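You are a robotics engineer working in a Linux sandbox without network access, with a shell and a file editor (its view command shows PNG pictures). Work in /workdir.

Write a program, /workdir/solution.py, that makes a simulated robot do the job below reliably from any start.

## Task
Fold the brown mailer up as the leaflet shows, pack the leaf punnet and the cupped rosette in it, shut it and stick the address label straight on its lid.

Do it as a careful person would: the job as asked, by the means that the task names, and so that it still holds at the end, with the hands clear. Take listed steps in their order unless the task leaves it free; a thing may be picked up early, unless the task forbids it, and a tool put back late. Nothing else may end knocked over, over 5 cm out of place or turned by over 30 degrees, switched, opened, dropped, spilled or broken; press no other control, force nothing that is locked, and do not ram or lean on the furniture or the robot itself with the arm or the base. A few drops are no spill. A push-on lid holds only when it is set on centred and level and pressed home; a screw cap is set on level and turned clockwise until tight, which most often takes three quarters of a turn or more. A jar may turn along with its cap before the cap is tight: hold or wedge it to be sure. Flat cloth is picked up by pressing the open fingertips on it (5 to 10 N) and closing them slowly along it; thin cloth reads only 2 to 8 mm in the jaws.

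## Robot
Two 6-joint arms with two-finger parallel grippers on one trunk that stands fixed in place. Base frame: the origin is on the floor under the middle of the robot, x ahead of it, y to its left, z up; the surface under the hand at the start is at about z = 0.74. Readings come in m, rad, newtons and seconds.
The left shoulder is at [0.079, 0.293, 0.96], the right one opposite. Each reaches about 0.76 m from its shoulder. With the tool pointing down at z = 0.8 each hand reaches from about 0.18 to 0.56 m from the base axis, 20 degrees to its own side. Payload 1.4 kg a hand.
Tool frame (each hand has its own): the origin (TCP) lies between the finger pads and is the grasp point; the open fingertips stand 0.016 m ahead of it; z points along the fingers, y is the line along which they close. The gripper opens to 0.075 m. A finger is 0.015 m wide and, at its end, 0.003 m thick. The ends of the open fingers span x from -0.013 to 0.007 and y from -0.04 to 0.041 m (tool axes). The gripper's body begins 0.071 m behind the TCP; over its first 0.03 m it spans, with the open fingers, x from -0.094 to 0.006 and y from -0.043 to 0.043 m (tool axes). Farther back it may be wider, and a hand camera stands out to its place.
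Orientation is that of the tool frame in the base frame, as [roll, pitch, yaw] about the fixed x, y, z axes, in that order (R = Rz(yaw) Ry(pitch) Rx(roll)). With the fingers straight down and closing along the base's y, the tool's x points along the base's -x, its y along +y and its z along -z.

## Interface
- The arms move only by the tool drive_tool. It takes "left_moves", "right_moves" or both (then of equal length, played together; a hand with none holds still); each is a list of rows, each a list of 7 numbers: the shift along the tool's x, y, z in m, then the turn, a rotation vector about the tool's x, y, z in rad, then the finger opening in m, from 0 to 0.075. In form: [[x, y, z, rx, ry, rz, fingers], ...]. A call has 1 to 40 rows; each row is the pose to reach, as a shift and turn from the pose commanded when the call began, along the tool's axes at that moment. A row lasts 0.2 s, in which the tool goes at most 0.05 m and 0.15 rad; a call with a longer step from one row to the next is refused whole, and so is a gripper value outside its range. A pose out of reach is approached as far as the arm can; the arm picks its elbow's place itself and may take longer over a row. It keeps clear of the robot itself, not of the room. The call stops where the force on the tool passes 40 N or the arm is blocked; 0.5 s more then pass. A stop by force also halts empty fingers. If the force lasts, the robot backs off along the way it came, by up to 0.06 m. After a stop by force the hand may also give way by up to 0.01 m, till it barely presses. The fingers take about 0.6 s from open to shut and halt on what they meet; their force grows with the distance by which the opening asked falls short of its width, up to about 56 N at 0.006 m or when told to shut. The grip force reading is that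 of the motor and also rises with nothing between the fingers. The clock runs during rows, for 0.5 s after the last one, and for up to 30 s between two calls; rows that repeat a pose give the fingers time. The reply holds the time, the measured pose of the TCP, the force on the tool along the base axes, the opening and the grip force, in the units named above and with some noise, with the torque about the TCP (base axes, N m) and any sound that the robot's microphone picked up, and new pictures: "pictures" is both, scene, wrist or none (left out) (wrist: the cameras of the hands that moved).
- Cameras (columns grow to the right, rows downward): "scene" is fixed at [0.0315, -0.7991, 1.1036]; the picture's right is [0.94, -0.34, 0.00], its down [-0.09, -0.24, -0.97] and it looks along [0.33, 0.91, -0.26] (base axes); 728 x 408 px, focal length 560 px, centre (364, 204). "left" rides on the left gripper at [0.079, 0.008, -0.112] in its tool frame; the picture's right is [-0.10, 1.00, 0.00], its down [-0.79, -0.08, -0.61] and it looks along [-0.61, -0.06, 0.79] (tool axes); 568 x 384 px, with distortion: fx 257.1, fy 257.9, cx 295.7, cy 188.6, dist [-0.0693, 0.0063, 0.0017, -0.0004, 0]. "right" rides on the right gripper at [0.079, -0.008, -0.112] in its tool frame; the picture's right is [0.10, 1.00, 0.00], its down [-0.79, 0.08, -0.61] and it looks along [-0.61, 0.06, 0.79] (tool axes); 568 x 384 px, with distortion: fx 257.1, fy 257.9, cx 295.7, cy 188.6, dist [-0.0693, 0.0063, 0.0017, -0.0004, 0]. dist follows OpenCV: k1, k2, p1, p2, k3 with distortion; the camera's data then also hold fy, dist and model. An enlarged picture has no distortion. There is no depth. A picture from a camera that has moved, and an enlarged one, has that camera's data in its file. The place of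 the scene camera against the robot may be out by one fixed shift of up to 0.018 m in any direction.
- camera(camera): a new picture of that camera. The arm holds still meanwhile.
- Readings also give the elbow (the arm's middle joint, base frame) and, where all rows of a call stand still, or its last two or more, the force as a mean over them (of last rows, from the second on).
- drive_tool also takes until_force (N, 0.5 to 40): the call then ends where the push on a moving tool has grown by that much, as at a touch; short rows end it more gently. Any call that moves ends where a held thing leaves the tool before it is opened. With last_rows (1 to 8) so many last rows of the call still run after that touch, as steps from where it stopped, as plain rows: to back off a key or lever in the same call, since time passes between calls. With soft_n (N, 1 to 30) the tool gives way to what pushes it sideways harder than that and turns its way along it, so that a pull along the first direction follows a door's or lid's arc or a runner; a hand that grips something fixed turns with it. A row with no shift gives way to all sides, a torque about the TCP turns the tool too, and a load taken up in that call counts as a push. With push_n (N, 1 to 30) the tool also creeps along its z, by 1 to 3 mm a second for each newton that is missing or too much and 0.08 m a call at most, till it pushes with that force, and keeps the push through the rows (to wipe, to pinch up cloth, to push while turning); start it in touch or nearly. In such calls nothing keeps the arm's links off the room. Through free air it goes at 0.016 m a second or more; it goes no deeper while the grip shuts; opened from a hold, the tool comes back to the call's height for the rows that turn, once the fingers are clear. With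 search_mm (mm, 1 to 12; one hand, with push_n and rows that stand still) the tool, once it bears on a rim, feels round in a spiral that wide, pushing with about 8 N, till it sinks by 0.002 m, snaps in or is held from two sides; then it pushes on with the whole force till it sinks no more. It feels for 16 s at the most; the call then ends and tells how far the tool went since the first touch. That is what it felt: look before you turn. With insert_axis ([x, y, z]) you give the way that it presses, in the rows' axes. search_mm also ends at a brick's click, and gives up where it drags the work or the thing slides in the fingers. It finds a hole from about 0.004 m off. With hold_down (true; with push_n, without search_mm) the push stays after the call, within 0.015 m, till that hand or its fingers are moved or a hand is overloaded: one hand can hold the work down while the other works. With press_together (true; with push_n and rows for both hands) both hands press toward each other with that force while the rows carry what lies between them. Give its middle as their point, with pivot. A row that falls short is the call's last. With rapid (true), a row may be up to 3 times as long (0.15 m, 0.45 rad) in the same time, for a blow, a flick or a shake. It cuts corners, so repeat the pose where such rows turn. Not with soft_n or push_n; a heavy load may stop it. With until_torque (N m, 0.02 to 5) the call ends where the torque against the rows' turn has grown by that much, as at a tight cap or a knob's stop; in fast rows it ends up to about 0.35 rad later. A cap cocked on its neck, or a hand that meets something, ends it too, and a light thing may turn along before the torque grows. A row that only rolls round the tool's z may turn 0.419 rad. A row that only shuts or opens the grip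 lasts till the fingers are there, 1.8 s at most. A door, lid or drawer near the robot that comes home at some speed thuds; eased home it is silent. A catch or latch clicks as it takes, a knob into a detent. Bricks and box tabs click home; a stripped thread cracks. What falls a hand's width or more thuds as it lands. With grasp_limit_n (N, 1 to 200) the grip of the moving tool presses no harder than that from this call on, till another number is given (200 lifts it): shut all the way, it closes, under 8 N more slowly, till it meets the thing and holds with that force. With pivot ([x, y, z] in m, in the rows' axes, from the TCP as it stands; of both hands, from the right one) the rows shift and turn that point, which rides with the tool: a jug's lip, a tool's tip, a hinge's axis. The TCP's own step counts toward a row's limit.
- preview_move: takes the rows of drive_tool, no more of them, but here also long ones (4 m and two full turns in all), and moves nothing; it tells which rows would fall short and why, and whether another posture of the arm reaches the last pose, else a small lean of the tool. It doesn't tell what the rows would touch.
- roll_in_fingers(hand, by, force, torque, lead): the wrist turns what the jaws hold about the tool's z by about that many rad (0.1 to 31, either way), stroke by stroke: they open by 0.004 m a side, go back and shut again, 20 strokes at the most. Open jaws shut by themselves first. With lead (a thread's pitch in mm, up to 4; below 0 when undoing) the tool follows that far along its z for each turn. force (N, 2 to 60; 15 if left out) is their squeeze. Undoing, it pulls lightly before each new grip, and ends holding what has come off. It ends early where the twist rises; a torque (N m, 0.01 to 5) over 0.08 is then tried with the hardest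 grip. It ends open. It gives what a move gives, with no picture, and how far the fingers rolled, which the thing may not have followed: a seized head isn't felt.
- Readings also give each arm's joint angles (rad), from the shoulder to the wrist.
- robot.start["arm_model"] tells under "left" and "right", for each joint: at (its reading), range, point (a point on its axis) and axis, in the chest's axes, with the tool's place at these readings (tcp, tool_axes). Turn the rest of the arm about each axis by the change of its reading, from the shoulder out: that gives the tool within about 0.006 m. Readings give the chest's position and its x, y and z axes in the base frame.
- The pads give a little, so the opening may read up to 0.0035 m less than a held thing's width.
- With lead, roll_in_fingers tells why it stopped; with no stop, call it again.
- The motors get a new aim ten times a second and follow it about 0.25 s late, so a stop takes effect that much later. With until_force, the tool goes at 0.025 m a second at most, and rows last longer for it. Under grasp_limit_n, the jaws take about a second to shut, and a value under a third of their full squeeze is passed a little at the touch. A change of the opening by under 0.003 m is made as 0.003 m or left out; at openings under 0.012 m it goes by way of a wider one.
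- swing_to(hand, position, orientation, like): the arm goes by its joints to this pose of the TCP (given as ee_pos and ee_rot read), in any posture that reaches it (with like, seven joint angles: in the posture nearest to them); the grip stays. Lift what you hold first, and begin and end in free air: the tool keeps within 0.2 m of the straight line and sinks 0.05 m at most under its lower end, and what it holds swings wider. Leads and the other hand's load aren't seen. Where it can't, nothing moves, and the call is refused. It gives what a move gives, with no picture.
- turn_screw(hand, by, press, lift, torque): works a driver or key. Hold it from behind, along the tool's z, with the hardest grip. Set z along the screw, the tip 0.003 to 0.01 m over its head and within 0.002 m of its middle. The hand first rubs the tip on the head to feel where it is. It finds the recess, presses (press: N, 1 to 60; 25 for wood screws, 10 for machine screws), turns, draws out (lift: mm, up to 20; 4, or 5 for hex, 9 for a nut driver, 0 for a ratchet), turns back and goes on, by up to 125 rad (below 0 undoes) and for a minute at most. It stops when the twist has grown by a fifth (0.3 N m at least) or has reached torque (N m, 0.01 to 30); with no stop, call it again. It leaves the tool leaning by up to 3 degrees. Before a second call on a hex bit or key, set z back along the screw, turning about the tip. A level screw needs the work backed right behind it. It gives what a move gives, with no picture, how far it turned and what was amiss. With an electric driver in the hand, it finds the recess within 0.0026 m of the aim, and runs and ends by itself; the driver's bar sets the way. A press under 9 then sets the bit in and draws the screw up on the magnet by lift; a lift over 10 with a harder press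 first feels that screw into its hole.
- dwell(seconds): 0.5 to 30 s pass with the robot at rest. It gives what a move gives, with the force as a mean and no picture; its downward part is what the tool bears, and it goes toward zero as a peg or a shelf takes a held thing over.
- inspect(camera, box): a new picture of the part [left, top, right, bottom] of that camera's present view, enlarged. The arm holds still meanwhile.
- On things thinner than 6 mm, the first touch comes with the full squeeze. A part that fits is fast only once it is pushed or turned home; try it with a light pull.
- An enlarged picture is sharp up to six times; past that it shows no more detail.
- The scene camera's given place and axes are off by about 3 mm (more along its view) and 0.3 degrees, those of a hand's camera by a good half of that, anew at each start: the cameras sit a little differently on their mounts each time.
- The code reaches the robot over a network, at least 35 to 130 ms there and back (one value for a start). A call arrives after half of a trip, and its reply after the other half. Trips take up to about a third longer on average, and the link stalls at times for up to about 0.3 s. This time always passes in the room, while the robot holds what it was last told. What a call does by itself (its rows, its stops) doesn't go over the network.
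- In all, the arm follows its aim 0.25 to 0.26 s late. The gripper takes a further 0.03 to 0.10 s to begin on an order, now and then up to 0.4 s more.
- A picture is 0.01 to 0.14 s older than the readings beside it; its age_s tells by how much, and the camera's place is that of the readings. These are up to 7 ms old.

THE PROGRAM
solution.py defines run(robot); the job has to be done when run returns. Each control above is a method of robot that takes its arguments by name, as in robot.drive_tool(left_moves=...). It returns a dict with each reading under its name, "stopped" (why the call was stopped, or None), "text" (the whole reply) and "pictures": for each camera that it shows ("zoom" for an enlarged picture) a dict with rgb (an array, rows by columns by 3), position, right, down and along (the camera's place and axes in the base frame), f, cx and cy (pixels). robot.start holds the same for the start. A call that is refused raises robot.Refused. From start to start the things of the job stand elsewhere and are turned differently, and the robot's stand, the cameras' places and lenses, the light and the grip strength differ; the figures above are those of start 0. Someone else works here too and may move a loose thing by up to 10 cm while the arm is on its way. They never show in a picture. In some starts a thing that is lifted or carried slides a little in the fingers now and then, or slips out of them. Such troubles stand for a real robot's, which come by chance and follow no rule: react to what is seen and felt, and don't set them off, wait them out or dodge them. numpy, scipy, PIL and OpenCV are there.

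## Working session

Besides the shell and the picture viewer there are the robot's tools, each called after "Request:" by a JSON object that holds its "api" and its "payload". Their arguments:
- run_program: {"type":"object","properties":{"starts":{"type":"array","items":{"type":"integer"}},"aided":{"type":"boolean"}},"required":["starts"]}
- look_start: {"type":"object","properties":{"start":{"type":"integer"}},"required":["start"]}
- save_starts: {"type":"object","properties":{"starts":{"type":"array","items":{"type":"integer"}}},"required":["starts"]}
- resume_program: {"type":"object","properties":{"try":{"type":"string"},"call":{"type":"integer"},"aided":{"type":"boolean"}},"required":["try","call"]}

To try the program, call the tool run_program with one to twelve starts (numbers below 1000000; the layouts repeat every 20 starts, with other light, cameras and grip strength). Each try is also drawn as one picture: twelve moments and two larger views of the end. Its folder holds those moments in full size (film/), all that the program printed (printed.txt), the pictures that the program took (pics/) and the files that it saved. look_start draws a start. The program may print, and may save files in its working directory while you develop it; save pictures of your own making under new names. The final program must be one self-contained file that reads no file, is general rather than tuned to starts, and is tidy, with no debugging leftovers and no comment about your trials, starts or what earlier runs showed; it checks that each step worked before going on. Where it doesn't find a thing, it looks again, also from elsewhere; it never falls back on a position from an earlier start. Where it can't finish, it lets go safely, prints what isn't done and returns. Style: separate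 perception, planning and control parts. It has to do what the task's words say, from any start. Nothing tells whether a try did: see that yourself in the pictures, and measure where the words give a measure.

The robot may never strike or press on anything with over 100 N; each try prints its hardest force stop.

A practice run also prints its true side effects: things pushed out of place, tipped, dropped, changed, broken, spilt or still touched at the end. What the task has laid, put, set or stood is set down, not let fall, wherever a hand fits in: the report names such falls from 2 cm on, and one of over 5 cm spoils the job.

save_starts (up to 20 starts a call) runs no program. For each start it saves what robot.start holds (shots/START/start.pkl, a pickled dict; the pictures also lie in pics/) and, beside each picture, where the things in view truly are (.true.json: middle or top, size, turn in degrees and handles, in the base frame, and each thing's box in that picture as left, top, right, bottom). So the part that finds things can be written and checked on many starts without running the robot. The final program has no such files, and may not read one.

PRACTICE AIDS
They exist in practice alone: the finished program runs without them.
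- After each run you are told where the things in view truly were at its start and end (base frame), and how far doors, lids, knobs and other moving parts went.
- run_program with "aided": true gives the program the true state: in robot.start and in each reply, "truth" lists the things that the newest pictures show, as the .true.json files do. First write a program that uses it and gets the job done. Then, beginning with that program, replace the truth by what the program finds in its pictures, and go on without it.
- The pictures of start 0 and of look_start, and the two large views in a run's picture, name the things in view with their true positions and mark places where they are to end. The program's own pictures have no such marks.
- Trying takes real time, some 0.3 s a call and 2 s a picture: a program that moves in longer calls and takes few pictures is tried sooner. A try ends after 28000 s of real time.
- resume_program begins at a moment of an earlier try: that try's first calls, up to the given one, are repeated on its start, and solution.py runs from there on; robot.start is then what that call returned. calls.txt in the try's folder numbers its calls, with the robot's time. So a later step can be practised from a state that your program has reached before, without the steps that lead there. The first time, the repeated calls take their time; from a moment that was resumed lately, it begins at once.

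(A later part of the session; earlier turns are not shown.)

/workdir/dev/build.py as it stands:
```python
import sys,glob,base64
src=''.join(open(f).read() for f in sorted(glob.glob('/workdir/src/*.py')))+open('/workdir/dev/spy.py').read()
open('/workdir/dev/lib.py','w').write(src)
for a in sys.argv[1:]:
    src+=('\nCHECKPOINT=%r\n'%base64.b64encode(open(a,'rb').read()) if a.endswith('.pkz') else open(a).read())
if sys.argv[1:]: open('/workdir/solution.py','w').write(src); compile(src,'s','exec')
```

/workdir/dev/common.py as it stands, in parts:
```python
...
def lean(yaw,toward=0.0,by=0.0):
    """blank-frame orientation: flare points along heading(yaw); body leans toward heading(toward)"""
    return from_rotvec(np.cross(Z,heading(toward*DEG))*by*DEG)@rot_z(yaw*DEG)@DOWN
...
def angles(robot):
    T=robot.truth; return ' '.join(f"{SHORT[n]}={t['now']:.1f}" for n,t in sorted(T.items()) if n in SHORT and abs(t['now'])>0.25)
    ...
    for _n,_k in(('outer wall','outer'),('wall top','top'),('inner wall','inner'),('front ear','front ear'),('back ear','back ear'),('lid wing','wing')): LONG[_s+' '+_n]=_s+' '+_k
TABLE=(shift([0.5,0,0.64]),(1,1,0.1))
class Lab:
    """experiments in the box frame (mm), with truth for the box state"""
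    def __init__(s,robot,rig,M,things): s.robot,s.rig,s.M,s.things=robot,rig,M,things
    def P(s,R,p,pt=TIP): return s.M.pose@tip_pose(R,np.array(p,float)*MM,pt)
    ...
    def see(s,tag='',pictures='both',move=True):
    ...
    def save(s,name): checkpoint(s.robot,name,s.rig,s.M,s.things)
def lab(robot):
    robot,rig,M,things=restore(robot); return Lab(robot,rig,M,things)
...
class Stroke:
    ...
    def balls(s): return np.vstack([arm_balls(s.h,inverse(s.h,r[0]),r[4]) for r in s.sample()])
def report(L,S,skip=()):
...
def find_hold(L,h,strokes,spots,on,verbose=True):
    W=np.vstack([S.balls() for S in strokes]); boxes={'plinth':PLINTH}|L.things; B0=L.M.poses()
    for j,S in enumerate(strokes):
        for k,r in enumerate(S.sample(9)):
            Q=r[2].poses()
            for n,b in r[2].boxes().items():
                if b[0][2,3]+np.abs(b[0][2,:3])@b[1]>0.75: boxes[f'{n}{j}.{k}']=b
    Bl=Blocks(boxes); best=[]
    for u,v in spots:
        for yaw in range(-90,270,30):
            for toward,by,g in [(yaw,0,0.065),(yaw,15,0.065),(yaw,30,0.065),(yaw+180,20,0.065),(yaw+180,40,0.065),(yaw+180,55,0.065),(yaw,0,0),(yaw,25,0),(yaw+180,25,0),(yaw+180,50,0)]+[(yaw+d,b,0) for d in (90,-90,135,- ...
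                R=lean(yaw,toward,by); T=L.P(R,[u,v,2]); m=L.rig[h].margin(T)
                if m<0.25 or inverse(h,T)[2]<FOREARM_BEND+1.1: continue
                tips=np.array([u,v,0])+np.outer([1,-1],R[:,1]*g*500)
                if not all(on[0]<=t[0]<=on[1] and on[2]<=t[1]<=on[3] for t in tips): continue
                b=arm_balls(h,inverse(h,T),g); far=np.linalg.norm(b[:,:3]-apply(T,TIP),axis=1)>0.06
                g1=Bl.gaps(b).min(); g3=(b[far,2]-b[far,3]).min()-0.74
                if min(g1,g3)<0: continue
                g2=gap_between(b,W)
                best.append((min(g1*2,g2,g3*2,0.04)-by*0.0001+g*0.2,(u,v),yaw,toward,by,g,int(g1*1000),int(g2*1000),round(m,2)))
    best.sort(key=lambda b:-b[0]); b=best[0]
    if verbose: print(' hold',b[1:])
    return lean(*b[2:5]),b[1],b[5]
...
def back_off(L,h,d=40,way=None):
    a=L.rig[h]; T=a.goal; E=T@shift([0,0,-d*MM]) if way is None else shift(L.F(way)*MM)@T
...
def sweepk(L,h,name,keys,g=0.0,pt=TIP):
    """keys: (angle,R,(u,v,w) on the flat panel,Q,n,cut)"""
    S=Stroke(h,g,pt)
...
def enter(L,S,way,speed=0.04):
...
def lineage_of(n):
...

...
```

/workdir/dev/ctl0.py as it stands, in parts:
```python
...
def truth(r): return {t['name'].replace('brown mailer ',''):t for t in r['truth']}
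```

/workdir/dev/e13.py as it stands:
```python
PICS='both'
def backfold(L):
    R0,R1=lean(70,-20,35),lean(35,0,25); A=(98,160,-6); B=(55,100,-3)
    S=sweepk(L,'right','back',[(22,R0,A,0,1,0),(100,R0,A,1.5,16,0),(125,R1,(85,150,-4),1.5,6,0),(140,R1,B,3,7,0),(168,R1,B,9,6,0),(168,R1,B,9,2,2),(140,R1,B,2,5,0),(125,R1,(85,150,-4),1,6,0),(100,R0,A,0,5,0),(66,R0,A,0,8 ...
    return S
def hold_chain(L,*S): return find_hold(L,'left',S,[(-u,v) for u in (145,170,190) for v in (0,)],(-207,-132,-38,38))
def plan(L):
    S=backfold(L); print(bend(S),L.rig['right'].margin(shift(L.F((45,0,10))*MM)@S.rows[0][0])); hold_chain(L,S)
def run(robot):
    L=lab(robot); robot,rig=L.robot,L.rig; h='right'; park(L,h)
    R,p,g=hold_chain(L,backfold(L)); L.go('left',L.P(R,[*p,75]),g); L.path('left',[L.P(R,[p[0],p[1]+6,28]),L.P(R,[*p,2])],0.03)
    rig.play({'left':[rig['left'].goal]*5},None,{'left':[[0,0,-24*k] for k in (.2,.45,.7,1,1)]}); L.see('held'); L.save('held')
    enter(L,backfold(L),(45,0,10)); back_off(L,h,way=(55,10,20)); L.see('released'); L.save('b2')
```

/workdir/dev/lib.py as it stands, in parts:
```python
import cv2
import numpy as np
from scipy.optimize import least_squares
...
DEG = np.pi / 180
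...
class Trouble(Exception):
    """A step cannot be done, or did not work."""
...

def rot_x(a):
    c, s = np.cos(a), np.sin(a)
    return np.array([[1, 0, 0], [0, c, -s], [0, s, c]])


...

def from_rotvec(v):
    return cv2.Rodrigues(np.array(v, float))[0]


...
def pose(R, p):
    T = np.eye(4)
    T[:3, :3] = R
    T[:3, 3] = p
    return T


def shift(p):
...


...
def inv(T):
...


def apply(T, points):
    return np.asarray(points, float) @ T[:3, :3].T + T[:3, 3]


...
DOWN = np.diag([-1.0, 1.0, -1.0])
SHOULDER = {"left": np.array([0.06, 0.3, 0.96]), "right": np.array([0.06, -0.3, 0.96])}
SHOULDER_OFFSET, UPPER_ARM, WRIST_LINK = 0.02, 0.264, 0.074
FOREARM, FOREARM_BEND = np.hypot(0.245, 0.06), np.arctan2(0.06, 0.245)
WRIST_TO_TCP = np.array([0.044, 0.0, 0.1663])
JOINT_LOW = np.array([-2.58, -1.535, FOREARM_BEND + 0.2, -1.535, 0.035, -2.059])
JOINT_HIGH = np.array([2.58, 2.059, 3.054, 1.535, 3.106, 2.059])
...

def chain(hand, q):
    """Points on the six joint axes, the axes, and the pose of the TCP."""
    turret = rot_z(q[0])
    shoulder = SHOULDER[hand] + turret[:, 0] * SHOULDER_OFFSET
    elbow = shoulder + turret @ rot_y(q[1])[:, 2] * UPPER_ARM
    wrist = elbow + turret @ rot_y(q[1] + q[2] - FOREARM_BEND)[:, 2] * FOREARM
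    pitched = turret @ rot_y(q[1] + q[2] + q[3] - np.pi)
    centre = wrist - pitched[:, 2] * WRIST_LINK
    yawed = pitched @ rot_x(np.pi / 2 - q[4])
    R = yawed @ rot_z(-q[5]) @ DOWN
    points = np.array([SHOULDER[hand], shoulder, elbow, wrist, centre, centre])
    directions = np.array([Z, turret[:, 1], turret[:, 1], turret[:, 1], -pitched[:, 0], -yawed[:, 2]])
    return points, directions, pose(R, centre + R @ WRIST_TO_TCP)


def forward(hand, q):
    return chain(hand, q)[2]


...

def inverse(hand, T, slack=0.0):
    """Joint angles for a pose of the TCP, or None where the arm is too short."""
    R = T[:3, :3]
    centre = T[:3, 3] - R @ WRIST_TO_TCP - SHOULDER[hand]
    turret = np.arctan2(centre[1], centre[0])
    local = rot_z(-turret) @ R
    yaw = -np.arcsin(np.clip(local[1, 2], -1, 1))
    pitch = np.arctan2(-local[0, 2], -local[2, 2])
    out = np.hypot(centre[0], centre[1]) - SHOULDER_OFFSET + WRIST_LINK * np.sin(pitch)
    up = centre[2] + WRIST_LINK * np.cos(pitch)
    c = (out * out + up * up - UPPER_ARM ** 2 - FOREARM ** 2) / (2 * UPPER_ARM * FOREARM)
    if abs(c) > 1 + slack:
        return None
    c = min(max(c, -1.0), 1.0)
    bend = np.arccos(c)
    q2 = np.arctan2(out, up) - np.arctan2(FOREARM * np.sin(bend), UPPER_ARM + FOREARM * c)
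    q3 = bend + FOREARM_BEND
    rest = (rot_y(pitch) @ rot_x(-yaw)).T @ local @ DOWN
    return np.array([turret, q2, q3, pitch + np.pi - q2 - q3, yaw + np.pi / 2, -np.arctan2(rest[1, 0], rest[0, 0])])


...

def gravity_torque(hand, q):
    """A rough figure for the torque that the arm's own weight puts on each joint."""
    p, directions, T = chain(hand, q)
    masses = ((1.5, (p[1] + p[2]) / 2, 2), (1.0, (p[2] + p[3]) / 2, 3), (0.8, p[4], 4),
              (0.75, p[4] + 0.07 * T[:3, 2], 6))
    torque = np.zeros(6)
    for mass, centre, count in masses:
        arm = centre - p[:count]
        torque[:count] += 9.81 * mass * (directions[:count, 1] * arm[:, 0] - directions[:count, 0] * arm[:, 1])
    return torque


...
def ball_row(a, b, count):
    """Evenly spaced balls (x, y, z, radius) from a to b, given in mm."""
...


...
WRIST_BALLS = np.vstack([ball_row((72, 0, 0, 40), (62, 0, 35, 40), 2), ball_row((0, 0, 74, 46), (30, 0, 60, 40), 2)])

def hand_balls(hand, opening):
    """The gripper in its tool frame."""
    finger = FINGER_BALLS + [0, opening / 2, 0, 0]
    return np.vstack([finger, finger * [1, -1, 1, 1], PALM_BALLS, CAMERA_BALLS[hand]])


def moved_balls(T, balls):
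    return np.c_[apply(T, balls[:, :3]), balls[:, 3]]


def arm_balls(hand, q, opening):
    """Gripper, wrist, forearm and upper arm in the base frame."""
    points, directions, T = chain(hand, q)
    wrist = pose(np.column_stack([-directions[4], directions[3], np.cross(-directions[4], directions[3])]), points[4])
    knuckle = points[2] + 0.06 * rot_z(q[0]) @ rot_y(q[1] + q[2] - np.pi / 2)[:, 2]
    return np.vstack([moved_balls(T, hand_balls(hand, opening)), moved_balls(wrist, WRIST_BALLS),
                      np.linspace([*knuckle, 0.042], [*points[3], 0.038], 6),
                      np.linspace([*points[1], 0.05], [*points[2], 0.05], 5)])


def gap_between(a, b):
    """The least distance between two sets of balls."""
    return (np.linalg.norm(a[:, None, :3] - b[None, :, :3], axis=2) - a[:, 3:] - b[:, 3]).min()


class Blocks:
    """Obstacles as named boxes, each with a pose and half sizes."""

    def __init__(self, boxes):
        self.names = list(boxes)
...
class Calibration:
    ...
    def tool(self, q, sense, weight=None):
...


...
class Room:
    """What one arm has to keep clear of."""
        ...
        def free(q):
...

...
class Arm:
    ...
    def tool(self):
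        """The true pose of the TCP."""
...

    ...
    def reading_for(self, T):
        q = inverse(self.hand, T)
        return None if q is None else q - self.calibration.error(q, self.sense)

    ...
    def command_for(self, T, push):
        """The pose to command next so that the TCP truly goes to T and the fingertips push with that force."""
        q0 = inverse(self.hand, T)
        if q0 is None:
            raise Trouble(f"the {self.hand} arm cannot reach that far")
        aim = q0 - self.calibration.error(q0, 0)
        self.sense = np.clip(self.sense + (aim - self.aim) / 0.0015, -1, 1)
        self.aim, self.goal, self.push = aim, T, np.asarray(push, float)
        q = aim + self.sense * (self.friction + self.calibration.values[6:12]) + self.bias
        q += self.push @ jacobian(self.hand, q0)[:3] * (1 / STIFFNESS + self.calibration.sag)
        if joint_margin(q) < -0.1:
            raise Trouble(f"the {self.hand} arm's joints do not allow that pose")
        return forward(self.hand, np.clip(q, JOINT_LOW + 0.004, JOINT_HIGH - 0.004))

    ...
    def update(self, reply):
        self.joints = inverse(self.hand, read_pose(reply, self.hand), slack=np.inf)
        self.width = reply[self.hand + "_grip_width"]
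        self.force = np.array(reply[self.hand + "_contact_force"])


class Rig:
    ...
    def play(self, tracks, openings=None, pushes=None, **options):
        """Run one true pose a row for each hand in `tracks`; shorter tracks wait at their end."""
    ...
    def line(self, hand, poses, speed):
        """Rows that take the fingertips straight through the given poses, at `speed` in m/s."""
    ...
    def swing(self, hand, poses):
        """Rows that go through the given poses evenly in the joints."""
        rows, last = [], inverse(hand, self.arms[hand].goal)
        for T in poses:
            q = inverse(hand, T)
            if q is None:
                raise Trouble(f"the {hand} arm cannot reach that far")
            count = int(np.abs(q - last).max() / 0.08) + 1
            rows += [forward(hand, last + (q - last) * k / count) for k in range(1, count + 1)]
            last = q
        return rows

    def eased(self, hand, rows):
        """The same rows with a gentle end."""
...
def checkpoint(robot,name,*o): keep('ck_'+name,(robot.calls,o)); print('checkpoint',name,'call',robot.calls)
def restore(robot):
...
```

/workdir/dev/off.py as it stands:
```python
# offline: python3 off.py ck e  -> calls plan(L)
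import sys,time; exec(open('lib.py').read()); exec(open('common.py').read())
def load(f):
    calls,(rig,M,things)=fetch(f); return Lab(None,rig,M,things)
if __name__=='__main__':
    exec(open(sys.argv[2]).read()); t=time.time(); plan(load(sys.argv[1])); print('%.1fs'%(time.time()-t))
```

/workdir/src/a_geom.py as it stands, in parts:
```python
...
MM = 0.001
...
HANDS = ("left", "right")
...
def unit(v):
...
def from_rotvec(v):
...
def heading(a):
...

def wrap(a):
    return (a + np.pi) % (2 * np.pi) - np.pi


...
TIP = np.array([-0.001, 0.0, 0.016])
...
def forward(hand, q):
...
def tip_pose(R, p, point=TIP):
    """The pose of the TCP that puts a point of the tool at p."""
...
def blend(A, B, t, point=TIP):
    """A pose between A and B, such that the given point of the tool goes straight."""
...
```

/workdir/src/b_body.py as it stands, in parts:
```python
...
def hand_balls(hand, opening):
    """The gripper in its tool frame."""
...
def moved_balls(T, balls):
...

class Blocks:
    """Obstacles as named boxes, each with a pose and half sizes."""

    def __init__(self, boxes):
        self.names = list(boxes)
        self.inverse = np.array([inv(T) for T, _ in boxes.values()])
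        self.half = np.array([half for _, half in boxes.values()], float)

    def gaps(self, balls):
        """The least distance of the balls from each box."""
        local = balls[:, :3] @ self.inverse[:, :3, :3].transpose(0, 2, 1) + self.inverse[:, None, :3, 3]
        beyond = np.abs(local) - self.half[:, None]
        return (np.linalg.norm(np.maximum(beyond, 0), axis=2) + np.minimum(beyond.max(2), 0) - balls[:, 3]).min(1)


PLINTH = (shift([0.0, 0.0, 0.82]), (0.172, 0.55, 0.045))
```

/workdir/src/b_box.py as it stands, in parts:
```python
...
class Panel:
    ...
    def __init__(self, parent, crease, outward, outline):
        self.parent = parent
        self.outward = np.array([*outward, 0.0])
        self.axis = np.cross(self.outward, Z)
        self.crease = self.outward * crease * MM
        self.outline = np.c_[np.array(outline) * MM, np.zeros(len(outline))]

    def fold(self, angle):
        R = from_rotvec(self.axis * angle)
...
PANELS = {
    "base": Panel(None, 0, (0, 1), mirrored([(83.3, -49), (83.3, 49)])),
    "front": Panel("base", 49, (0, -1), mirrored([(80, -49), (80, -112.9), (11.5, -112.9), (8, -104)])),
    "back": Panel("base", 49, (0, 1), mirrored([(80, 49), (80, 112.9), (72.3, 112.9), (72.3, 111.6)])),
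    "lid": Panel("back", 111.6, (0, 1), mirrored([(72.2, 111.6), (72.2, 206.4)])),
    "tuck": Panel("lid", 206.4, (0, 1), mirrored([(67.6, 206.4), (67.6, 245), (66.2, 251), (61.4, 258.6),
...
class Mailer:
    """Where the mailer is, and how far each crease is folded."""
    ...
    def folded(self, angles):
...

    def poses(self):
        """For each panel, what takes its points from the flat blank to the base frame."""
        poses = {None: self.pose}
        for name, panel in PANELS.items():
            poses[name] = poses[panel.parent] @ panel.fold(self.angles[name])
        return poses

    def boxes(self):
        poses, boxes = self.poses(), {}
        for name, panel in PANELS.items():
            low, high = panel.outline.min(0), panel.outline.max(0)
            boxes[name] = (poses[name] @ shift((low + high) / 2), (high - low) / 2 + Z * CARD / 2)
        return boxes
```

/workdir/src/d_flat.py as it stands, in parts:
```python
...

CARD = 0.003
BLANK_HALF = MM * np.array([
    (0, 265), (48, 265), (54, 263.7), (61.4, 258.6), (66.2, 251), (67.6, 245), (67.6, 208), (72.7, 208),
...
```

```bash
cd /workdir; python3 - <<'E'
s=open('src/b_body.py').read()
a=s.index("class Blocks:"); b=s.index("PLINTH =")
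s=s[:a]+'''class Slab:
    """A convex outline in the plane z = 0 of some frame, with a thickness."""

    def __init__(self, outline, thickness):
        corners = cv2.convexHull(np.array(outline, np.float32)[:, :2].copy())[:, 0].astype(float)
        sides = np.roll(corners, -1, 0) - corners
        normals = sides[:, ::-1] * [1, -1] / np.linalg.norm(sides, axis=1, keepdims=True)
        self.corners, self.thickness = corners, thickness
        self.lines = np.resize(np.c_[normals, (normals * corners).sum(1)], (12, 3))


def cuboid(length, width, height):
    return Slab(np.array([(1, 1), (-1, 1), (-1, -1), (1, -1)]) * [length / 2, width / 2], height)


class Blocks:
    """Obstacles by name, each a pose and a slab."""

    def __init__(self, slabs):
        self.names = list(slabs)
        self.inverse = np.array([inv(T) for T, _ in slabs.values()])
        self.lines = np.array([slab.lines for _, slab in slabs.values()])
        self.half = np.array([slab.thickness / 2 for _, slab in slabs.values()])

    def distances(self, balls):
        """The distance of each ball (columns) from each obstacle (rows)."""
        local = balls[:, :3] @ self.inverse[:, :3, :3].transpose(0, 2, 1) + self.inverse[:, None, :3, 3]
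        beside = (self.lines[..., :2] @ local[..., :2].transpose(0, 2, 1) - self.lines[..., 2:]).max(1)
        above = np.abs(local[..., 2]) - self.half[:, None]
        outside = np.hypot(np.maximum(beside, 0), np.maximum(above, 0))
        return outside + np.minimum(np.maximum(beside, above), 0) - balls[:, 3]

    def gaps(self, balls):
        return self.distances(balls).min(1)


PLINTH = (shift([0.0, 0.0, 0.82]), cuboid(0.344, 1.1, 0.09))
CARD = 0.003

'''
open('src/b_body.py','w').write(s)
s=open('src/d_flat.py').read().replace("CARD = 0.003\n",""); open('src/d_flat.py','w').write(s)
s=open('src/b_box.py').read()
s=s.replace("np.zeros(len(outline))]\n","np.zeros(len(outline))]\n        self.slab = Slab(self.outline, CARD)\n")
a=s.index("    def boxes(self):")
s=s[:a]+'''    def boxes(self):
        poses = self.poses()
        return {name: (poses[name], panel.slab) for name, panel in PANELS.items()}
'''
open('src/b_box.py','w').write(s)
s=open('dev/common.py').read()
s=s.replace("TABLE=(shift([0.5,0,0.64]),(1,1,0.1))","TABLE=(shift([0.5,0,0.64]),cuboid(2,2,0.2))\ndef top_of(b): return apply(b[0],np.c_[b[1].corners,np.zeros(len(b[1].corners))])[:,2].max()")
s=s.replace("b[0][2,3]+np.abs(b[0][2,:3])@b[1]>0.75","top_of(b)>0.75")
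s=s.replace("s.robot,s.rig,s.M,s.things=robot,rig,M,things","s.robot,s.rig,s.M,s.things=robot,rig,M,{n:(T,b if isinstance(b,Slab) else cuboid(*(2*np.array(b)))) for n,(T,b) in things.items()}")
s+='''
def family(name): return [n for n in PANELS if n==name or name in lineage_of(n)]
def touch(S,name,sink=0.002,verbose=True,only=None):
    """pull each row back along the panel normal till the hand only just touches the moving panels"""
    out=[]; log=[]
    for T,f,M,cut,g in S.rows:
        Q=M.poses(); B=Blocks({n:(Q[n],PANELS[n].slab) for n in only or family(name)}); n=Q[name][:3,2]; b=moved_balls(T,hand_balls(S.h,g))
        for d in np.arange(0,0.12,0.001):
            D=B.distances(b-np.r_[n*d,0])
            if D.min()>-sink: break
        i,j=np.unravel_index(D.argmin(),D.shape); c=apply(inv(Q[B.names[i]]),b[j,:3]-n*d)*1000
        log.append(f"{M.angles[name]/DEG:.0f}:{B.names[i][-4:]}({c[0]:.0f},{c[1]:.0f})-{d*1000:.0f}"); out.append((shift(-n*d)@T,f,M,cut,g))
    if verbose: print(' '.join(log[::max(1,len(log)//12)]))
    S.rows=out; return S
'''
open('dev/common.py','w').write(s)
s=open('dev/e13.py').read()
a=s.index("def backfold"); b=s.index("def hold_chain")
s=s[:a]+'''def backfold(L):
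    R0,R1,R2=lean(110,10,58),lean(110,25,55),lean(60,0,28); A=(108,166,-4); A1=(85,160,-4); A2=(70,130,-4); B=(55,98,-2)
    S=sweepk(L,'right','back',[(18,R0,A,0,1,0),(60,R0,A,1,9,0),(90,R1,A1,1.5,7,0),(115,R1,A2,2,6,0),(135,R2,B,3,8,0),(168,R2,B,9,6,0),(168,R2,B,9,2,2),(135,R2,B,2,5,0),(115,R1,A2,1,6,0),(90,R1,A1,0,5,0),(66,R0,A,0,6,0)]); touch(S,'back'); report(L,S)
    return S
'''+s[b:]
a=s.index("def run")
s=s[:a]+'''def run(robot):
    L=lab(robot); robot,rig=L.robot,L.rig; h='right'
    enter(L,backfold(L),(35,0,10)); back_off(L,h,way=(45,10,20)); L.see('released'); L.save('b2')
'''
open('dev/e13.py','w').write(s)
E
cd dev; python3 build.py; python3 off.py ../runs/031_start1/ck_held.pkz e13.py
```

```text
18:wing(127,175)-16 41:wing(127,180)-11 64:wing(123,183)-4 86:wing(90,164)-0 107:wing(79,140)-0 123:lid(68,119)-0 135:back(58,101)-1 162:back(58,100)-0 155:back(58,100)-0 128:back(64,111)-0 110:wing(77,136)-0 86:wing(91,165)-0 66:wing(127,183)-4
 stroke margin -1.00 {'base': 9, 'back': -1, 'lid': -1, 'right back ear': 5, 'right wing': -1}
-0.24 -1.0Traceback (most recent call last):
  File "/workdir/dev/off.py", line 6, in <module>
    exec(open(sys.argv[2]).read()); t=time.time(); plan(load(sys.argv[1])); print('%.1fs'%(time.time()-t))
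                                                   ~~~~^^^^^^^^^^^^^^^^^^^
  File "<string>", line 8, in plan
  File "<string>", line 6, in hold_chain
  File "<string>", line 96, in find_hold
  File "<string>", line 85, in balls
  File "<string>", line 212, in arm_balls
  File "<string>", line 103, in chain
TypeError: 'NoneType' object is not subscriptable
```

```bash
cd /workdir; cp -r src src_old3; python3 - <<'E'
s=open('src/a_geom.py').read()
a=s.index("def rot_x(a):"); b=s.index("def from_rotvec")
s=s[:a]+'''def rot_about(k, angle):
    """Rotations about the k-th axis; like most functions here, for one angle or for an array of them."""
    i, j = (k + 1) % 3, (k + 2) % 3
    R = np.zeros(np.shape(angle) + (3, 3))
    R[..., k, k] = 1
    R[..., i, i] = R[..., j, j] = np.cos(angle)
    R[..., j, i] = np.sin(angle)
    R[..., i, j] = -R[..., j, i]
    return R


rot_x, rot_y, rot_z = (partial(rot_about, k) for k in range(3))


'''+s[b:]
s=s.replace("import cv2\n","from functools import partial\n\nimport cv2\n",1)
s=s.replace('''    T = np.eye(4)
    T[:3, :3] = R
    T[:3, 3] = p
    return T''','''    T = np.zeros(np.broadcast_shapes(np.shape(R)[:-2], np.shape(p)[:-1]) + (4, 4))
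    T[..., :3, :3], T[..., :3, 3], T[..., 3, 3] = R, p, 1
    return T''')
s=s.replace('''    return np.asarray(points, float) @ T[:3, :3].T + T[:3, 3]''','''    points = np.asarray(points, float)
    offset = T[..., None, :3, 3] if points.ndim > 1 else T[..., :3, 3]
    return points @ T[..., :3, :3].swapaxes(-1, -2) + offset''')
a=s.index("def chain(hand, q):"); b=s.index("def forward")
s=s[:a]+'''def chain(hand, q):
    """Points on the six joint axes, the axes, and the pose of the TCP."""
    q1, q2, q3, q4, q5, q6 = np.moveaxis(q, -1, 0)
    turret = rot_z(q1)
    shoulder = SHOULDER[hand] + turret[..., 0] * SHOULDER_OFFSET
    elbow = shoulder + (turret @ rot_y(q2))[..., 2] * UPPER_ARM
    wrist = elbow + (turret @ rot_y(q2 + q3 - FOREARM_BEND))[..., 2] * FOREARM
    pitched = turret @ rot_y(q2 + q3 + q4 - np.pi)
    centre = wrist - pitched[..., 2] * WRIST_LINK
    yawed = pitched @ rot_x(np.pi / 2 - q5)
    R = yawed @ rot_z(-q6) @ DOWN
    points = np.stack([np.broadcast_to(SHOULDER[hand], centre.shape), shoulder, elbow, wrist, centre, centre], -2)
    directions = np.stack([turret[..., 2], *[turret[..., 1]] * 3, -pitched[..., 0], -yawed[..., 2]], -2)
    return points, directions, pose(R, centre + R @ WRIST_TO_TCP)


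'''+s[b:]
a=s.index("def inverse(hand"); b=s.index("def gravity_torque")
s=s[:a]+'''def inverse(hand, T):
    """Joint angles for a pose of the TCP. Where the arm is too short, it is stretched toward the pose."""
    R = T[..., :3, :3]
    x, y, z = np.moveaxis(T[..., :3, 3] - R @ WRIST_TO_TCP - SHOULDER[hand], -1, 0)
    turret = np.arctan2(y, x)
    local = rot_z(-turret) @ R
    yaw = -np.arcsin(np.clip(local[..., 1, 2], -1, 1))
    pitch = np.arctan2(-local[..., 0, 2], -local[..., 2, 2])
    out, up = np.hypot(x, y) - SHOULDER_OFFSET + WRIST_LINK * np.sin(pitch), z + WRIST_LINK * np.cos(pitch)
    bend = np.arccos(np.clip((out * out + up * up - UPPER_ARM ** 2 - FOREARM ** 2) / (2 * UPPER_ARM * FOREARM), -1, 1))
    q2 = np.arctan2(out, up) - np.arctan2(FOREARM * np.sin(bend), UPPER_ARM + FOREARM * np.cos(bend))
    q3 = bend + FOREARM_BEND
    rest = rot_x(yaw) @ rot_y(-pitch) @ local @ DOWN
    roll = -np.arctan2(rest[..., 1, 0], rest[..., 0, 0])
    return np.stack([turret, q2, q3, pitch + np.pi - q2 - q3, yaw + np.pi / 2, roll], -1)


def joint_margin(q):
    return np.minimum(q - JOINT_LOW, JOINT_HIGH - q).min(-1)


'''+s[b:]
open('src/a_geom.py','w').write(s)

s=open('src/b_body.py').read()
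a=s.index("def moved_balls"); b=s.index("class Slab")
s=s[:a]+'''def moved_balls(T, balls):
    centres = apply(T, balls[:, :3])
    return np.concatenate([centres, np.broadcast_to(balls[:, 3:], centres.shape[:-1] + (1,))], -1)


def arm_balls(hand, q, opening):
    """Gripper, wrist, forearm and upper arm in the base frame."""
    points, directions, T = chain(hand, q)
    back, side = -directions[..., 4, :], directions[..., 3, :]
    wrist = pose(np.stack([back, side, np.cross(back, side)], -1), points[..., 4, :])
    forearm = pose(rot_z(q[..., 0]) @ rot_y(q[..., 1] + q[..., 2]), points[..., 2, :])
    upper_arm = pose(rot_z(q[..., 0]) @ rot_y(q[..., 1]), points[..., 1, :])
    return np.concatenate([moved_balls(T, hand_balls(hand, opening)), moved_balls(wrist, WRIST_BALLS),
                           moved_balls(forearm, FOREARM_BALLS), moved_balls(upper_arm, UPPER_ARM_BALLS)], -2)


def gap_between(a, b):
    """The least distance between the balls `a` (or each of several such sets) and the balls `b`."""
    squares = (a[..., :3] ** 2).sum(-1, keepdims=True) + (b[:, :3] ** 2).sum(1) - 2 * a[..., :3] @ b[:, :3].T
    return (np.sqrt(np.maximum(squares, 0)) - a[..., 3:] - b[:, 3]).min((-1, -2))


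'''+s[b:]
s=s.replace("\n\n\ndef hand_balls","\nFOREARM_BALLS = ball_row((-60, 0, 0, 42), (-60, 0, 245, 38), 6)\nUPPER_ARM_BALLS = ball_row((0, 0, 0, 50), (0, 0, 264, 50), 5)\n\n\ndef hand_balls")
open('src/b_body.py','w').write(s)
s=open('src/f_ctl.py').read()
s=s.replace(", slack=np.inf)",")").replace("return None if q is None else q - self","return q - self")
s=s.replace('''        if q0 is None:
            raise Trouble(f"the {self.hand} arm cannot reach that far")
''','').replace('''            if q is None:
                raise Trouble(f"the {hand} arm cannot reach that far")
''','')
s=s.replace("        q0 = inverse(self.hand, T)\n","        q0 = inverse(self.hand, T)\n        if joint_margin(q0) < -0.15:\n            raise Trouble(f\"the {self.hand} arm cannot reach that pose\")\n").replace('''        if joint_margin(q) < -0.1:
            raise Trouble(f"the {self.hand} arm's joints do not allow that pose")
''','')
open('src/f_ctl.py','w').write(s)
E
cd dev; cp lib.py lib_old.py; python3 build.py; python3 - <<'E'
import numpy as np,time
A={};B={}; exec(open('lib_old.py').read(),A); exec(open('lib.py').read(),B)
r=np.random.default_rng(0); q=r.uniform(B['JOINT_LOW']+.3,B['JOINT_HIGH']-.3,(2000,6)); q[:,0]*=.3; q[:,1]=r.uniform(0,1,2000); q[:,2]=r.uniform(.8,2,2000); q[:,3]=r.uniform(0,1.3,2000)
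t=time.time(); T=B['forward']('left',q); q2=B['inverse']('left',T); b=B['arm_balls']('left',q,.03); print(time.time()-t,b.shape,np.median(abs(q2-q)))
print(max(abs(A['arm_balls']('left',q[k],.03)-b[k]).max() for k in range(20)),abs(B['arm_balls']('left',q[3],.03)-b[3]).max())
t=time.time(); [B['arm_balls']('left',q[k],.03) for k in range(200)]; print((time.time()-t)/200)
E
```

```text
0.02101731300354004 (2000, 84, 4) 1.1102230246251565e-16
2.220446049250313e-16 0.0
0.00013773560523986817
```

```bash
cd /workdir; cat > src/e_stroke.py <<'E'


# ======================================================================
# Planning: strokes of a hand on the mailer
# ======================================================================

def orientation_grid(leans=90, rolls=24, widest=66 * DEG):
    """Evenly spread orientations of a tool that points more or less down."""
    k = np.arange(leans)
    by, toward = np.arccos(1 - (1 - np.cos(widest)) * k / (leans - 1)), k * np.pi * (3 - np.sqrt(5))
    leaned = rot_z(toward) @ rot_y(by) @ rot_z(-toward)
    return (leaned[:, None] @ rot_z(np.arange(rolls) * 2 * np.pi / rolls) @ DOWN).reshape(-1, 3, 3)


ANY_WAY = orientation_grid()
TABLE = (shift([0.5, 0.0, TABLE_TOP - 0.1]), cuboid(2.0, 2.0, 0.2))


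def shortage(have, want, scale):
    return (np.maximum(want - have, 0) / scale) ** 2


class Key:
    """A moment of a stroke: a point of the tool lies at a point of a panel and pushes.

    Lengths are in mm and forces in N, along the axes of the flat blank; `ways` are the tool's allowed orientations
    in the level frame of the mailer.
    """

    def __init__(self, mailer, panel, point, push=(0, 0, 0), opening=0, ways=ANY_WAY, tool=(0, 0, 0), rows=1,
                 stop=False):
        self.mailer, self.panel, self.rows, self.stop = mailer, panel, rows, stop
        self.point, self.push = np.array(point) * MM, np.array(push, float)
        self.opening, self.tool = opening * MM, TIP + np.array(tool) * MM
        self.ways = rot_z(yaw_of(mailer.pose)) @ np.reshape(ways, (-1, 3, 3))

    def place(self):
        return apply(self.mailer.poses()[self.panel], self.point)

    def force(self):
        return self.mailer.poses()[self.panel][:3, :3] @ self.push

    def poses(self):
        return tip_pose(self.ways, self.place(), self.tool)

    def toward(self, other, t):
        """The moment a fraction t of the way to the other key."""
        between = copy.copy(other)
        between.mailer = self.mailer.toward(other.mailer, t)
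        point = self.point if self.panel == other.panel else apply(inv(self.mailer.poses()[other.panel]), self.place())
        push = self.force() @ self.mailer.poses()[other.panel][:3, :3]
        between.point, between.push = point + t * (other.point - point), push + t * (other.push - push)
        between.opening = self.opening + t * (other.opening - self.opening)
        between.tool = self.tool + t * (other.tool - self.tool)
        between.stop = other.stop and t == 1
        return between


class Judge:
    """Rates poses of one hand: 0 is comfortable and clear of everything, a few is tight, 100 or more will not do."""

    def __init__(self, arm, things, other_arm):
        self.arm, self.other_arm = arm, other_arm
        self.things = Blocks({"plinth": PLINTH} | things)

    def parts(self, poses, opening, slabs):
        """The costs of each pose by cause; `slabs` are the panels, which only the fingertips may come near."""
        q = inverse(self.arm.hand, poses)
        margin = joint_margin(q - self.arm.calibration.values[:6])
        costs = {"joints": shortage(margin, 0.3, 0.12) + 100 * (margin < 0.06),
                 "stretch": shortage(q[:, 2] - FOREARM_BEND, 1.1, 0.25)}
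        live = np.flatnonzero(margin >= 0.06)
        if len(live) == 0:
            return costs
        balls = arm_balls(self.arm.hand, q[live], opening)
        tips = apply(poses[live], TIP + np.outer([-0.5, 0.5], Y) * opening)
        from_tips = np.linalg.norm(balls[:, :, None, :3] - tips[:, None], axis=3).min(2)
        padded = balls + np.clip(0.16 * from_tips - 5 * MM, -5 * MM, 8 * MM)[..., None] * [0, 0, 0, 1]
        panels = Blocks({"table": TABLE} | slabs)
        found = dict(zip(panels.names, shortage(panels.gaps(padded[:, :-5]), 0, 3 * MM)))
        gaps = self.things.gaps(balls[:, :-5])
        found |= zip(self.things.names, shortage(gaps, 15 * MM, 6 * MM) + 100 * (gaps < 2 * MM))
        gap = gap_between(balls, self.other_arm)
        found["other arm"] = shortage(gap, 35 * MM, 10 * MM) + 100 * (gap < 10 * MM)
        for name, cost in found.items():
            costs[name] = np.zeros(len(poses))
            costs[name][live] = cost
        return costs

    def cost(self, poses, opening, slabs):
        return sum(self.parts(poses, opening, slabs).values()) + 0.5 * (1 + poses[:, 2, 2])


class Stroke:
    """The rows of a stroke through its keys, with the tool turned the best way at each."""

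    def __init__(self, judge, keys, step=0.008):
        self.hand = judge.arm.hand
        chosen, self.cost = self._best_ways(judge, keys)
        self.rows = [(chosen[0], keys[0])]
        for A, B, a, b in zip(chosen, chosen[1:], keys, keys[1:]):
            way = 2 * np.linalg.norm(a.toward(b, 0.5).place() - a.place())
            turn = np.abs(inverse(self.hand, A) - inverse(self.hand, B)).max()
            count = max(b.rows, int(max(way / step, turn / 0.09) + 0.5))
            for t in np.arange(1, count + 1) / count:
                key = a.toward(b, t)
                self.rows.append((tip_pose(blend(A, B, t)[:3, :3], key.place(), key.tool), key))

    def _best_ways(self, judge, keys, kept=250):
        layers, total, before = [], None, None
        for key in keys:
            poses = key.poses()
            cost = judge.cost(poses, key.opening, key.mailer.boxes())
            best = np.argsort(cost)[:kept]
            q, cost, parents = inverse(self.hand, poses[best]), cost[best], None
            if total is not None:
                moves = total + 2 * ((q[:, None] - before) ** 2).sum(2)
                parents, cost = moves.argmin(1), cost + moves.min(1)
            layers.append((poses[best], parents))
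            total, before = cost, q
        at, chosen = total.argmin(), []
        for poses, parents in layers[::-1]:
            chosen.insert(0, poses[at])
            at = None if parents is None else parents[at]
        return chosen, total.min()

    def samples(self, count=10):
        return [self.rows[int(k)] for k in np.linspace(0, len(self.rows) - 1, count)]

    def swept(self):
        """The balls of the arm all along the stroke."""
        return np.vstack([arm_balls(self.hand, inverse(self.hand, T), key.opening) for T, key in self.samples()])

    def slabs(self):
        """The panels all along the stroke."""
        seen = {}
        for _, key in self.samples():
            for name, (T, slab) in key.mailer.boxes().items():
                seen[name, T.round(3).tobytes()] = T, slab
        return seen
E
python3 - <<'E'
s=open('src/a_geom.py').read()
s=s.replace("from functools","import copy\nfrom functools",1).replace("def wrap(a):","def yaw_of(T):\n    return np.arctan2(T[1, 0], T[0, 0])\n\n\ndef wrap(a):")
open('src/a_geom.py','w').write(s)
s=open('src/b_body.py').read()
s=s.replace("CARD = 0.003\n","TABLE_TOP, CARD = 0.74, 0.003\n")
s=s.replace('''    def gaps(self, balls):
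        return self.distances(balls).min(1)''','''    def gaps(self, balls):
        """The least distance of each obstacle from a set of balls, or from each of several sets."""
        return self.distances(balls.reshape(-1, 4)).reshape(-1, *balls.shape[:-1]).min(-1)''')
s=s.replace('''        local = balls[:, :3] @ self.inverse[:, :3, :3].transpose(0, 2, 1) + self.inverse[:, None, :3, 3]
        beside = (self.lines[..., :2] @ local[..., :2].transpose(0, 2, 1) - self.lines[..., 2:]).max(1)
        above = np.abs(local[..., 2]) - self.half[:, None]
        outside = np.hypot(np.maximum(beside, 0), np.maximum(above, 0))
        return outside + np.minimum(np.maximum(beside, above), 0) - balls[:, 3]''','''        centres, radii = np.c_[balls[:, :3], np.ones(len(balls))].T.astype(np.float32), balls[:, 3].astype(np.float32)
        rows = []
        for planes, half in zip(self.planes, self.half):
            heights = planes @ centres
            beside, above = heights[1:].max(0), np.abs(heights[0]) - half
            outside = np.sqrt(np.maximum(beside, 0) ** 2 + np.maximum(above, 0) ** 2)
            rows.append(outside + np.minimum(np.maximum(beside, above), 0) - radii)
        return np.array(rows)''')
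s=s.replace('''        self.inverse = np.array([inv(T) for T, _ in slabs.values()])
        self.lines = np.array([slab.lines for _, slab in slabs.values()])
        self.half = np.array([slab.thickness / 2 for _, slab in slabs.values()])''','''        self.planes = [(slab.planes @ inv(T)).astype(np.float32) for T, slab in slabs.values()]
        self.half = [np.float32(slab.thickness / 2) for _, slab in slabs.values()]''')
s=s.replace("        self.lines = np.resize(np.c_[normals, (normals * corners).sum(1)], (12, 3))","        self.planes = np.vstack([(0, 0, 1, 0), np.c_[normals, np.zeros(len(sides)), -(normals * corners).sum(1)]])")
open('src/b_body.py','w').write(s)
s=open('src/b_box.py').read()
s=s.replace('''    def poses(self):''','''    def toward(self, other, t):
        angles = {name: a + t * (other.angles[name] - a) for name, a in self.angles.items()}
        return Mailer(blend(self.pose, other.pose, t, np.zeros(3)), angles)

    def poses(self):''')
open('src/b_box.py','w').write(s)
E
cat > dev/common2.py <<'E'
def mask_hands(p,arms):
    p.free[:4]=p.free[-4:]=0; p.free[:,:4]=p.free[:,-4:]=0
SHORT={'front wall':'F','back wall':'B','lid':'L','tuck flap':'T'}
LONG={'front wall':'front','back wall':'back','lid':'lid','tuck flap':'tuck'}
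for _s in('left','right'):
    for _n,_k,_l in(('outer wall','o','outer'),('wall top','t','top'),('inner wall','i','inner'),('front ear','fe','front ear'),('back ear','be','back ear'),('lid wing','w','wing')): SHORT[_s+' '+_n]=_s[0]+_k; LONG[_s+' '+_n]=_s+' '+_l
def lean(yaw,toward=0.0,by=0.0): return from_rotvec(np.cross(Z,heading(toward*DEG))*by*DEG)@rot_z(yaw*DEG)@DOWN
def angles(robot): return ' '.join(f"{SHORT[n]}={t['now']:.0f}" for n,t in sorted(robot.truth.items()) if n in SHORT and abs(t['now'])>1.5)
def where(robot):
    m=robot.truth.get('brown mailer'); return m and (m['centre'],m['yaw'],m['tilt'])
def lineage_of(n):
    n=PANELS[n].parent; return [] if n is None else [n]+lineage_of(n)
def about(p,axis,a):
    R=from_rotvec(unit(axis)*a*DEG); p=np.array(p,float)*MM; return pose(R,p-R@p)
def flat_pose(x,y,yaw): return pose(rot_z(yaw*DEG),[x,y,.7415])
def other(h): return 'left' if h=='right' else 'right'
def describe(L,h,T):
    R=rot_z(-yaw_of(L.M.pose))@T[:3,:3]; by=np.arccos(-R[2,2]); to=np.arctan2(-R[1,2],-R[0,2]); x=(from_rotvec(np.cross(Z,heading(to))*-by)@R)[:,0]
    return '(%d,%d,%d)'%(np.arctan2(-x[1],-x[0])/DEG%360,to/DEG%360,by/DEG)
class Lab:
    def __init__(s,robot,rig,M,things):
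        s.robot,s.rig,s.M=robot,rig,M; s.things={n:(T,cuboid(*np.ptp(b.corners,axis=0),b.thickness) if isinstance(b,Slab) else cuboid(*(2*np.array(b)))) for n,(T,b) in things.items()}; s.pics='both'
    def P(s,R,p,pt=TIP): return s.M.pose@tip_pose(R,np.array(p,float)*MM,pt)
    def F(s,f): return np.array(f,float)@s.M.pose[:3,:3].T
    def loc(s,h,pt=TIP): return (apply(inv(s.M.pose)@s.rig[h].tool(),pt)*1000).round(0)
    def force(s,h): return (s.rig[h].force@s.M.pose[:3,:3]).round(0)
    def balls(s,h): a=s.rig[h]; return arm_balls(h,inverse(h,a.tool()),a.width)
    def judge(s,h,o=None): return Judge(s.rig[h],s.things,s.balls(other(h)) if o is None else o)
    def room(s,h,g): return Room(h,{'table':TABLE,'plinth':PLINTH}|s.things|s.M.boxes(),s.balls(other(h)),g)
    def go(s,h,T,g=None):
        a=s.rig[h]; g=a.opening if g is None else g; q=inverse(h,T); assert a.margin(T)>0,('margin',a.margin(T),q)
        way=s.room(h,max(g,a.width)).way(inverse(h,a.goal),q)
        s.rig.play({h:s.rig.eased(h,s.rig.swing(h,[forward(h,q) for q in way]))},{h:g},{h:[0,0,0]})
    def path(s,h,Ts,speed=0.04,g=None,f=None,ease=True,**o):
        rows=s.rig.line(h,Ts,speed); rows=s.rig.eased(h,rows) if ease else rows
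        return s.rig.play({h:rows},None if g is None else {h:g},None if f is None else {h:s.F(f)},**o)
    def press(s,h,f): s.rig.play({h:[s.rig[h].goal]*5},None,{h:[[0,0,-f*k] for k in (.2,.45,.7,1,1)]})
    def unhold(s,h,up=40):
        a=s.rig[h]; s.rig.play({h:[a.goal]*3+s.rig.line(h,[shift([0,0,up*MM])@a.goal],0.06)},None,{h:[a.push*.6,a.push*.3,[0,0,0]]})
    def park(s,h):
        k=1 if h=='right' else -1; s.go(h,tip_pose(rot_z(k*0.3)@DOWN,[0.28,-k*0.33,0.93]))
    def see(s,tag='',move=True):
        r=s.robot; r.drive_tool(**{h+'_moves':[[0,0,0,0,0,0,s.rig[h].opening]] for h in HANDS},pictures='both'); s.take(move); print(tag,f'#{r.calls}',angles(r),(s.M.pose[:2,3]*1000).round(1),round(yaw_of(s.M.pose)/DEG,1),(where(r) or [0,0,'?'])[2])
    def take(s,move=True):
        T=s.robot.truth; s.M=s.M.folded({LONG[n]:t['now']*DEG for n,t in T.items() if n in LONG})
        if move and 'brown mailer' in T and T['brown mailer']['tilt']<2:
            m=T['brown mailer']; yaw=m['yaw']*DEG; yaw+=np.pi*(np.sin(yaw)>0)
            Q=Mailer(np.eye(4),s.M.angles).poses(); A=[np.zeros(3)]; Bs=[m['centre']]
            for n,t in T.items():
                if n in LONG and all(abs(s.M.angles[x])<0.02 for x in lineage_of(LONG[n])):
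                    k=LONG[n]; p=PANELS[k].crease+[0,(-0.081 if 'front' in k else 0.081) if 'ear' in k else 0.159 if 'wing' in k else 0,0]
                    A.append(apply(Q[k],p)); Bs.append(t['pivot'])
            A=np.array(A); Bs=np.array(Bs)
            r=least_squares(lambda x:np.r_[(A@rot_z(x[2]).T+[x[0],x[1],0]-Bs)[:,:2].ravel(),0.06*(x[2]-yaw)],[*m['centre'][:2],yaw]).x
            s.M.pose=pose(rot_z(r[2]),[r[0],r[1],0.7415])
    def save(s,name): checkpoint(s.robot,name,s.rig,s.M,s.things)
    def plan(s,h,keys,o=None,verbose=True):
        J=s.judge(h,o); S=Stroke(J,keys)
        if verbose:
            worst={}
            for T,k in S.rows:
                for n,c in J.parts(T[None],k.opening,k.mailer.boxes()).items(): worst[n]=max(worst.get(n,0),c[0])
            print(' plan %.1f'%S.cost,len(S.rows),'rows',*[describe(s,h,T) for T,k in S.samples(6)],{n:round(float(c),1) for n,c in worst.items() if c>0.5})
        return S
    def run(s,S,start=True):
        h=S.hand; rows=[]
        if start: s.go(h,S.rows[0][0],S.rows[0][1].opening)
        for j,(T,k) in enumerate(S.rows):
            rows.append((T,k))
            if k.stop or j==len(S.rows)-1:
                s.rig.play({h:[x[0] for x in rows]},{h:[x[1].opening for x in rows]},{h:[x[1].force() for x in rows]},**({'pictures':s.pics} if k.stop else {})); rows=[]
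                if k.stop: print('  ',s.loc(h,k.tool),(apply(inv(s.M.pose),k.place())*1000).round(0),s.force(h),'%.0f'%(s.rig[h].width*1000),angles(s.robot),where(s.robot))
def lab(robot):
    robot,rig,M,things=restore(robot); return Lab(robot,rig,M,things)
E
sed -i "s/open('common.py')/open('common2.py')/" dev/off.py
cat > dev/e14.py <<'E'
def backfold(M):
    K=lambda a,p,Q,**o:Key(M.folded({'back':a*DEG}),'back',p,(0,0,Q),**o)
    a0=M.angles['back']/DEG
    up=[(a0,(106,166,-20),1),(50,(106,166,-18),1),(70,(104,166,-14),1.5),(90,(85,160,-5),1.5),(112,(70,135,-4),2),(132,(55,102,-3),3),(150,(55,98,-3),5)]
    return [K(a0,(150,166,-22),0)]+[K(*k) for k in up]+[K(168,(55,98,-3),9),K(168,(55,98,-3),9,rows=2,stop=True)]+[K(a,p,Q/2) for a,p,Q in up[:2:-1]]+[K(82,(95,160,-25),0),K(82,(150,160,-30),0)]
def plan(L): L.plan('right',backfold(L.M))
def run(robot):
    L=lab(robot); L.run(L.plan('right',backfold(L.M))); L.see('released'); L.save('b2')
E
cd dev; python3 build.py; python3 off.py ../runs/031_start1/ck_held.pkz e14.py
```

```text
 plan 3.2 70 rows (29,342,46) (30,354,54) (52,21,40) (75,72,22) (75,119,9) (75,180,0) {}
1.7s
```

```bash
cd /workdir; python3 dev/build.py runs/031_start1/ck_held.pkz dev/common2.py dev/e14.py
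```

```text
(no output)
```

Request:
{"api": "resume_program", "payload": {"try": "031_start1", "call": 120, "aided": true}}

```text
start 1: the program ran to its end; ended at 299 s after 5 calls; force stops 0; side effects: post box left inner is still touched; picture: runs/032_start1/film.png
truly, at the start (base frame, m): brown mailer middle [0.282, -0.097, 0.741], turned -84.0 degrees; leaf punnet middle [0.357, 0.23, 0.76], turned -59.0 degrees; brown mailer inside top [0.286, -0.096, 0.743], turned -84.0 degrees; cupped rosette middle [0.442, 0.282, 0.763], turned -59.0 degrees; address label middle [0.419, -0.427, 0.815], turned -106.0 degrees; brown mailer right back ear middle [0.371, -0.189, 0.741], turned to 0.0 degrees (shut 90.0, open 0.0); brown mailer right outer wall middle [0.294, -0.211, 0.741], turned to -0.0 degrees (shut 90.0, open 0.0); brown mailer left inner wall middle [0.264, 0.086, 0.741], turned to -0.0 degrees (shut 90.0, open 0.0); brown mailer right wall top middle [0.298, -0.246, 0.741], turned to -0.0 degrees (shut 90.0, open 0.0); brown mailer left wall top middle [0.267, 0.052, 0.741], turned to -0.0 degrees (shut 90.0, open 0.0); brown mailer back wall middle [0.363, -0.088, 0.741], turned to -0.0 degrees (shut 90.0, open 0.0); brown mailer right inner wall middle [0.301, -0.28, 0.741], turned to -0.0 degrees (shut 90.0, open 0.0); brown mailer right lid wing middle [0.45, -0.175, 0.741], turned to 0.0 degrees (shut 90.0, open 0.0); brown mailer left outer wall middle [0.271, 0.018, 0.741], turned to -0.0 degrees (shut 90.0, open 0.0); brown mailer left back ear middle [0.351, 0.012, 0.741], turned to 0.0 degrees (shut 90.0, open 0.0); brown mailer right front ear middle [0.214, -0.206, 0.741], turned to -0.0 degrees (shut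 90.0, open 0.0)
truly, at the end (base frame, m): brown mailer middle [0.339, -0.091, 0.742], turned -83.0 degrees; leaf punnet middle [0.357, 0.231, 0.76], turned -59.0 degrees; brown mailer inside top [0.343, -0.09, 0.743], turned -83.0 degrees; address label middle [0.419, -0.427, 0.815], turned -106.0 degrees; brown mailer left inner wall middle [0.317, 0.092, 0.741], turned to 0.3 degrees (shut 90.0, open 0.0); brown mailer left wall top middle [0.321, 0.058, 0.741], turned to -0.2 degrees (shut 90.0, open 0.0); brown mailer right lid wing middle [0.423, -0.177, 0.849], turned to 1.4 degrees (shut 90.0, open 0.0); brown mailer left outer wall middle [0.325, 0.023, 0.742], turned to -0.0 degrees (shut 90.0, open 0.0); brown mailer left back ear middle [0.385, 0.016, 0.77], turned to -6.7 degrees (shut 90.0, open 0.0); brown mailer right back ear middle [0.409, -0.185, 0.77], turned to -6.7 degrees (shut 90.0, open 0.0); brown mailer left front ear middle [0.26, 0.002, 0.765], turned to 0.7 degrees (shut 90.0, open 0.0); brown mailer left lid wing middle [0.401, 0.012, 0.849], turned to -0.0 degrees (shut 90.0, open 0.0); brown mailer lid middle [0.413, -0.082, 0.849], turned to 1.3 degrees (shut 90.0, open 0.0); brown mailer tuck flap middle [0.429, -0.08, 0.922], turned to 0.3 degrees (shut 90.0, open 0.0); brown mailer right wall top middle [0.356, -0.24, 0.742], turned to 0.5 degrees (shut 90.0, open 0.0); brown mailer right outer wall middle [0.352, -0.205, 0.742], turned to 0.0 degrees (shut 90.0, open 0.0)
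truly, parts that move: brown mailer right back ear turns from 90 (shut) to 0 (open) degrees: 0 at the start, -16 to 0 on the way, -6.7 at the end; brown mailer right outer wall turns from 90 (shut) to 0 (open) degrees: -0 at the start, -0 to 1.1 on the way, 0 at the end; brown mailer left inner wall turns from 90 (shut) to 0 (open) degrees: -0 at the start, -0.1 to 0.4 on the way, 0.3 at the end; brown mailer right wall top turns from 90 (shut) to 0 (open) degrees: -0 at the start, -0 to 0.5 on the way, 0.5 at the end; brown mailer left wall top turns from 90 (shut) to 0 (open) degrees: -0 at the start, -0.5 to -0 on the way, -0.2 at the end; brown mailer back wall turns from 90 (shut) to 0 (open) degrees: -0 at the start, -0 to 145.3 on the way, 145.3 at the end; brown mailer right inner wall turns from 90 (shut) to 0 (open) degrees: -0 at the start, -0 to -0 on the way, 0 at the end; brown mailer right lid wing turns from 90 (shut) to 0 (open) degrees: 0 at the start, 0 to 1.5 on the way, 1.4 at the end
 plan 3.2 70 rows (29,342,46) (30,354,54) (52,21,40) (75,72,22) (75,119,9) (75,180,0) {}
   [55. -4. 34.] [55.  2. 13.] [ 1.  7. 20.] 0 B=145 F=51 lbe=-16 L=2 rbe=-16 ([0.339, -0.091, 0.741], -83.0, 0)
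released #125 lbe=-7 rbe=-7 [338.8 -91. ] -83.3 0
checkpoint b2 call 125
```

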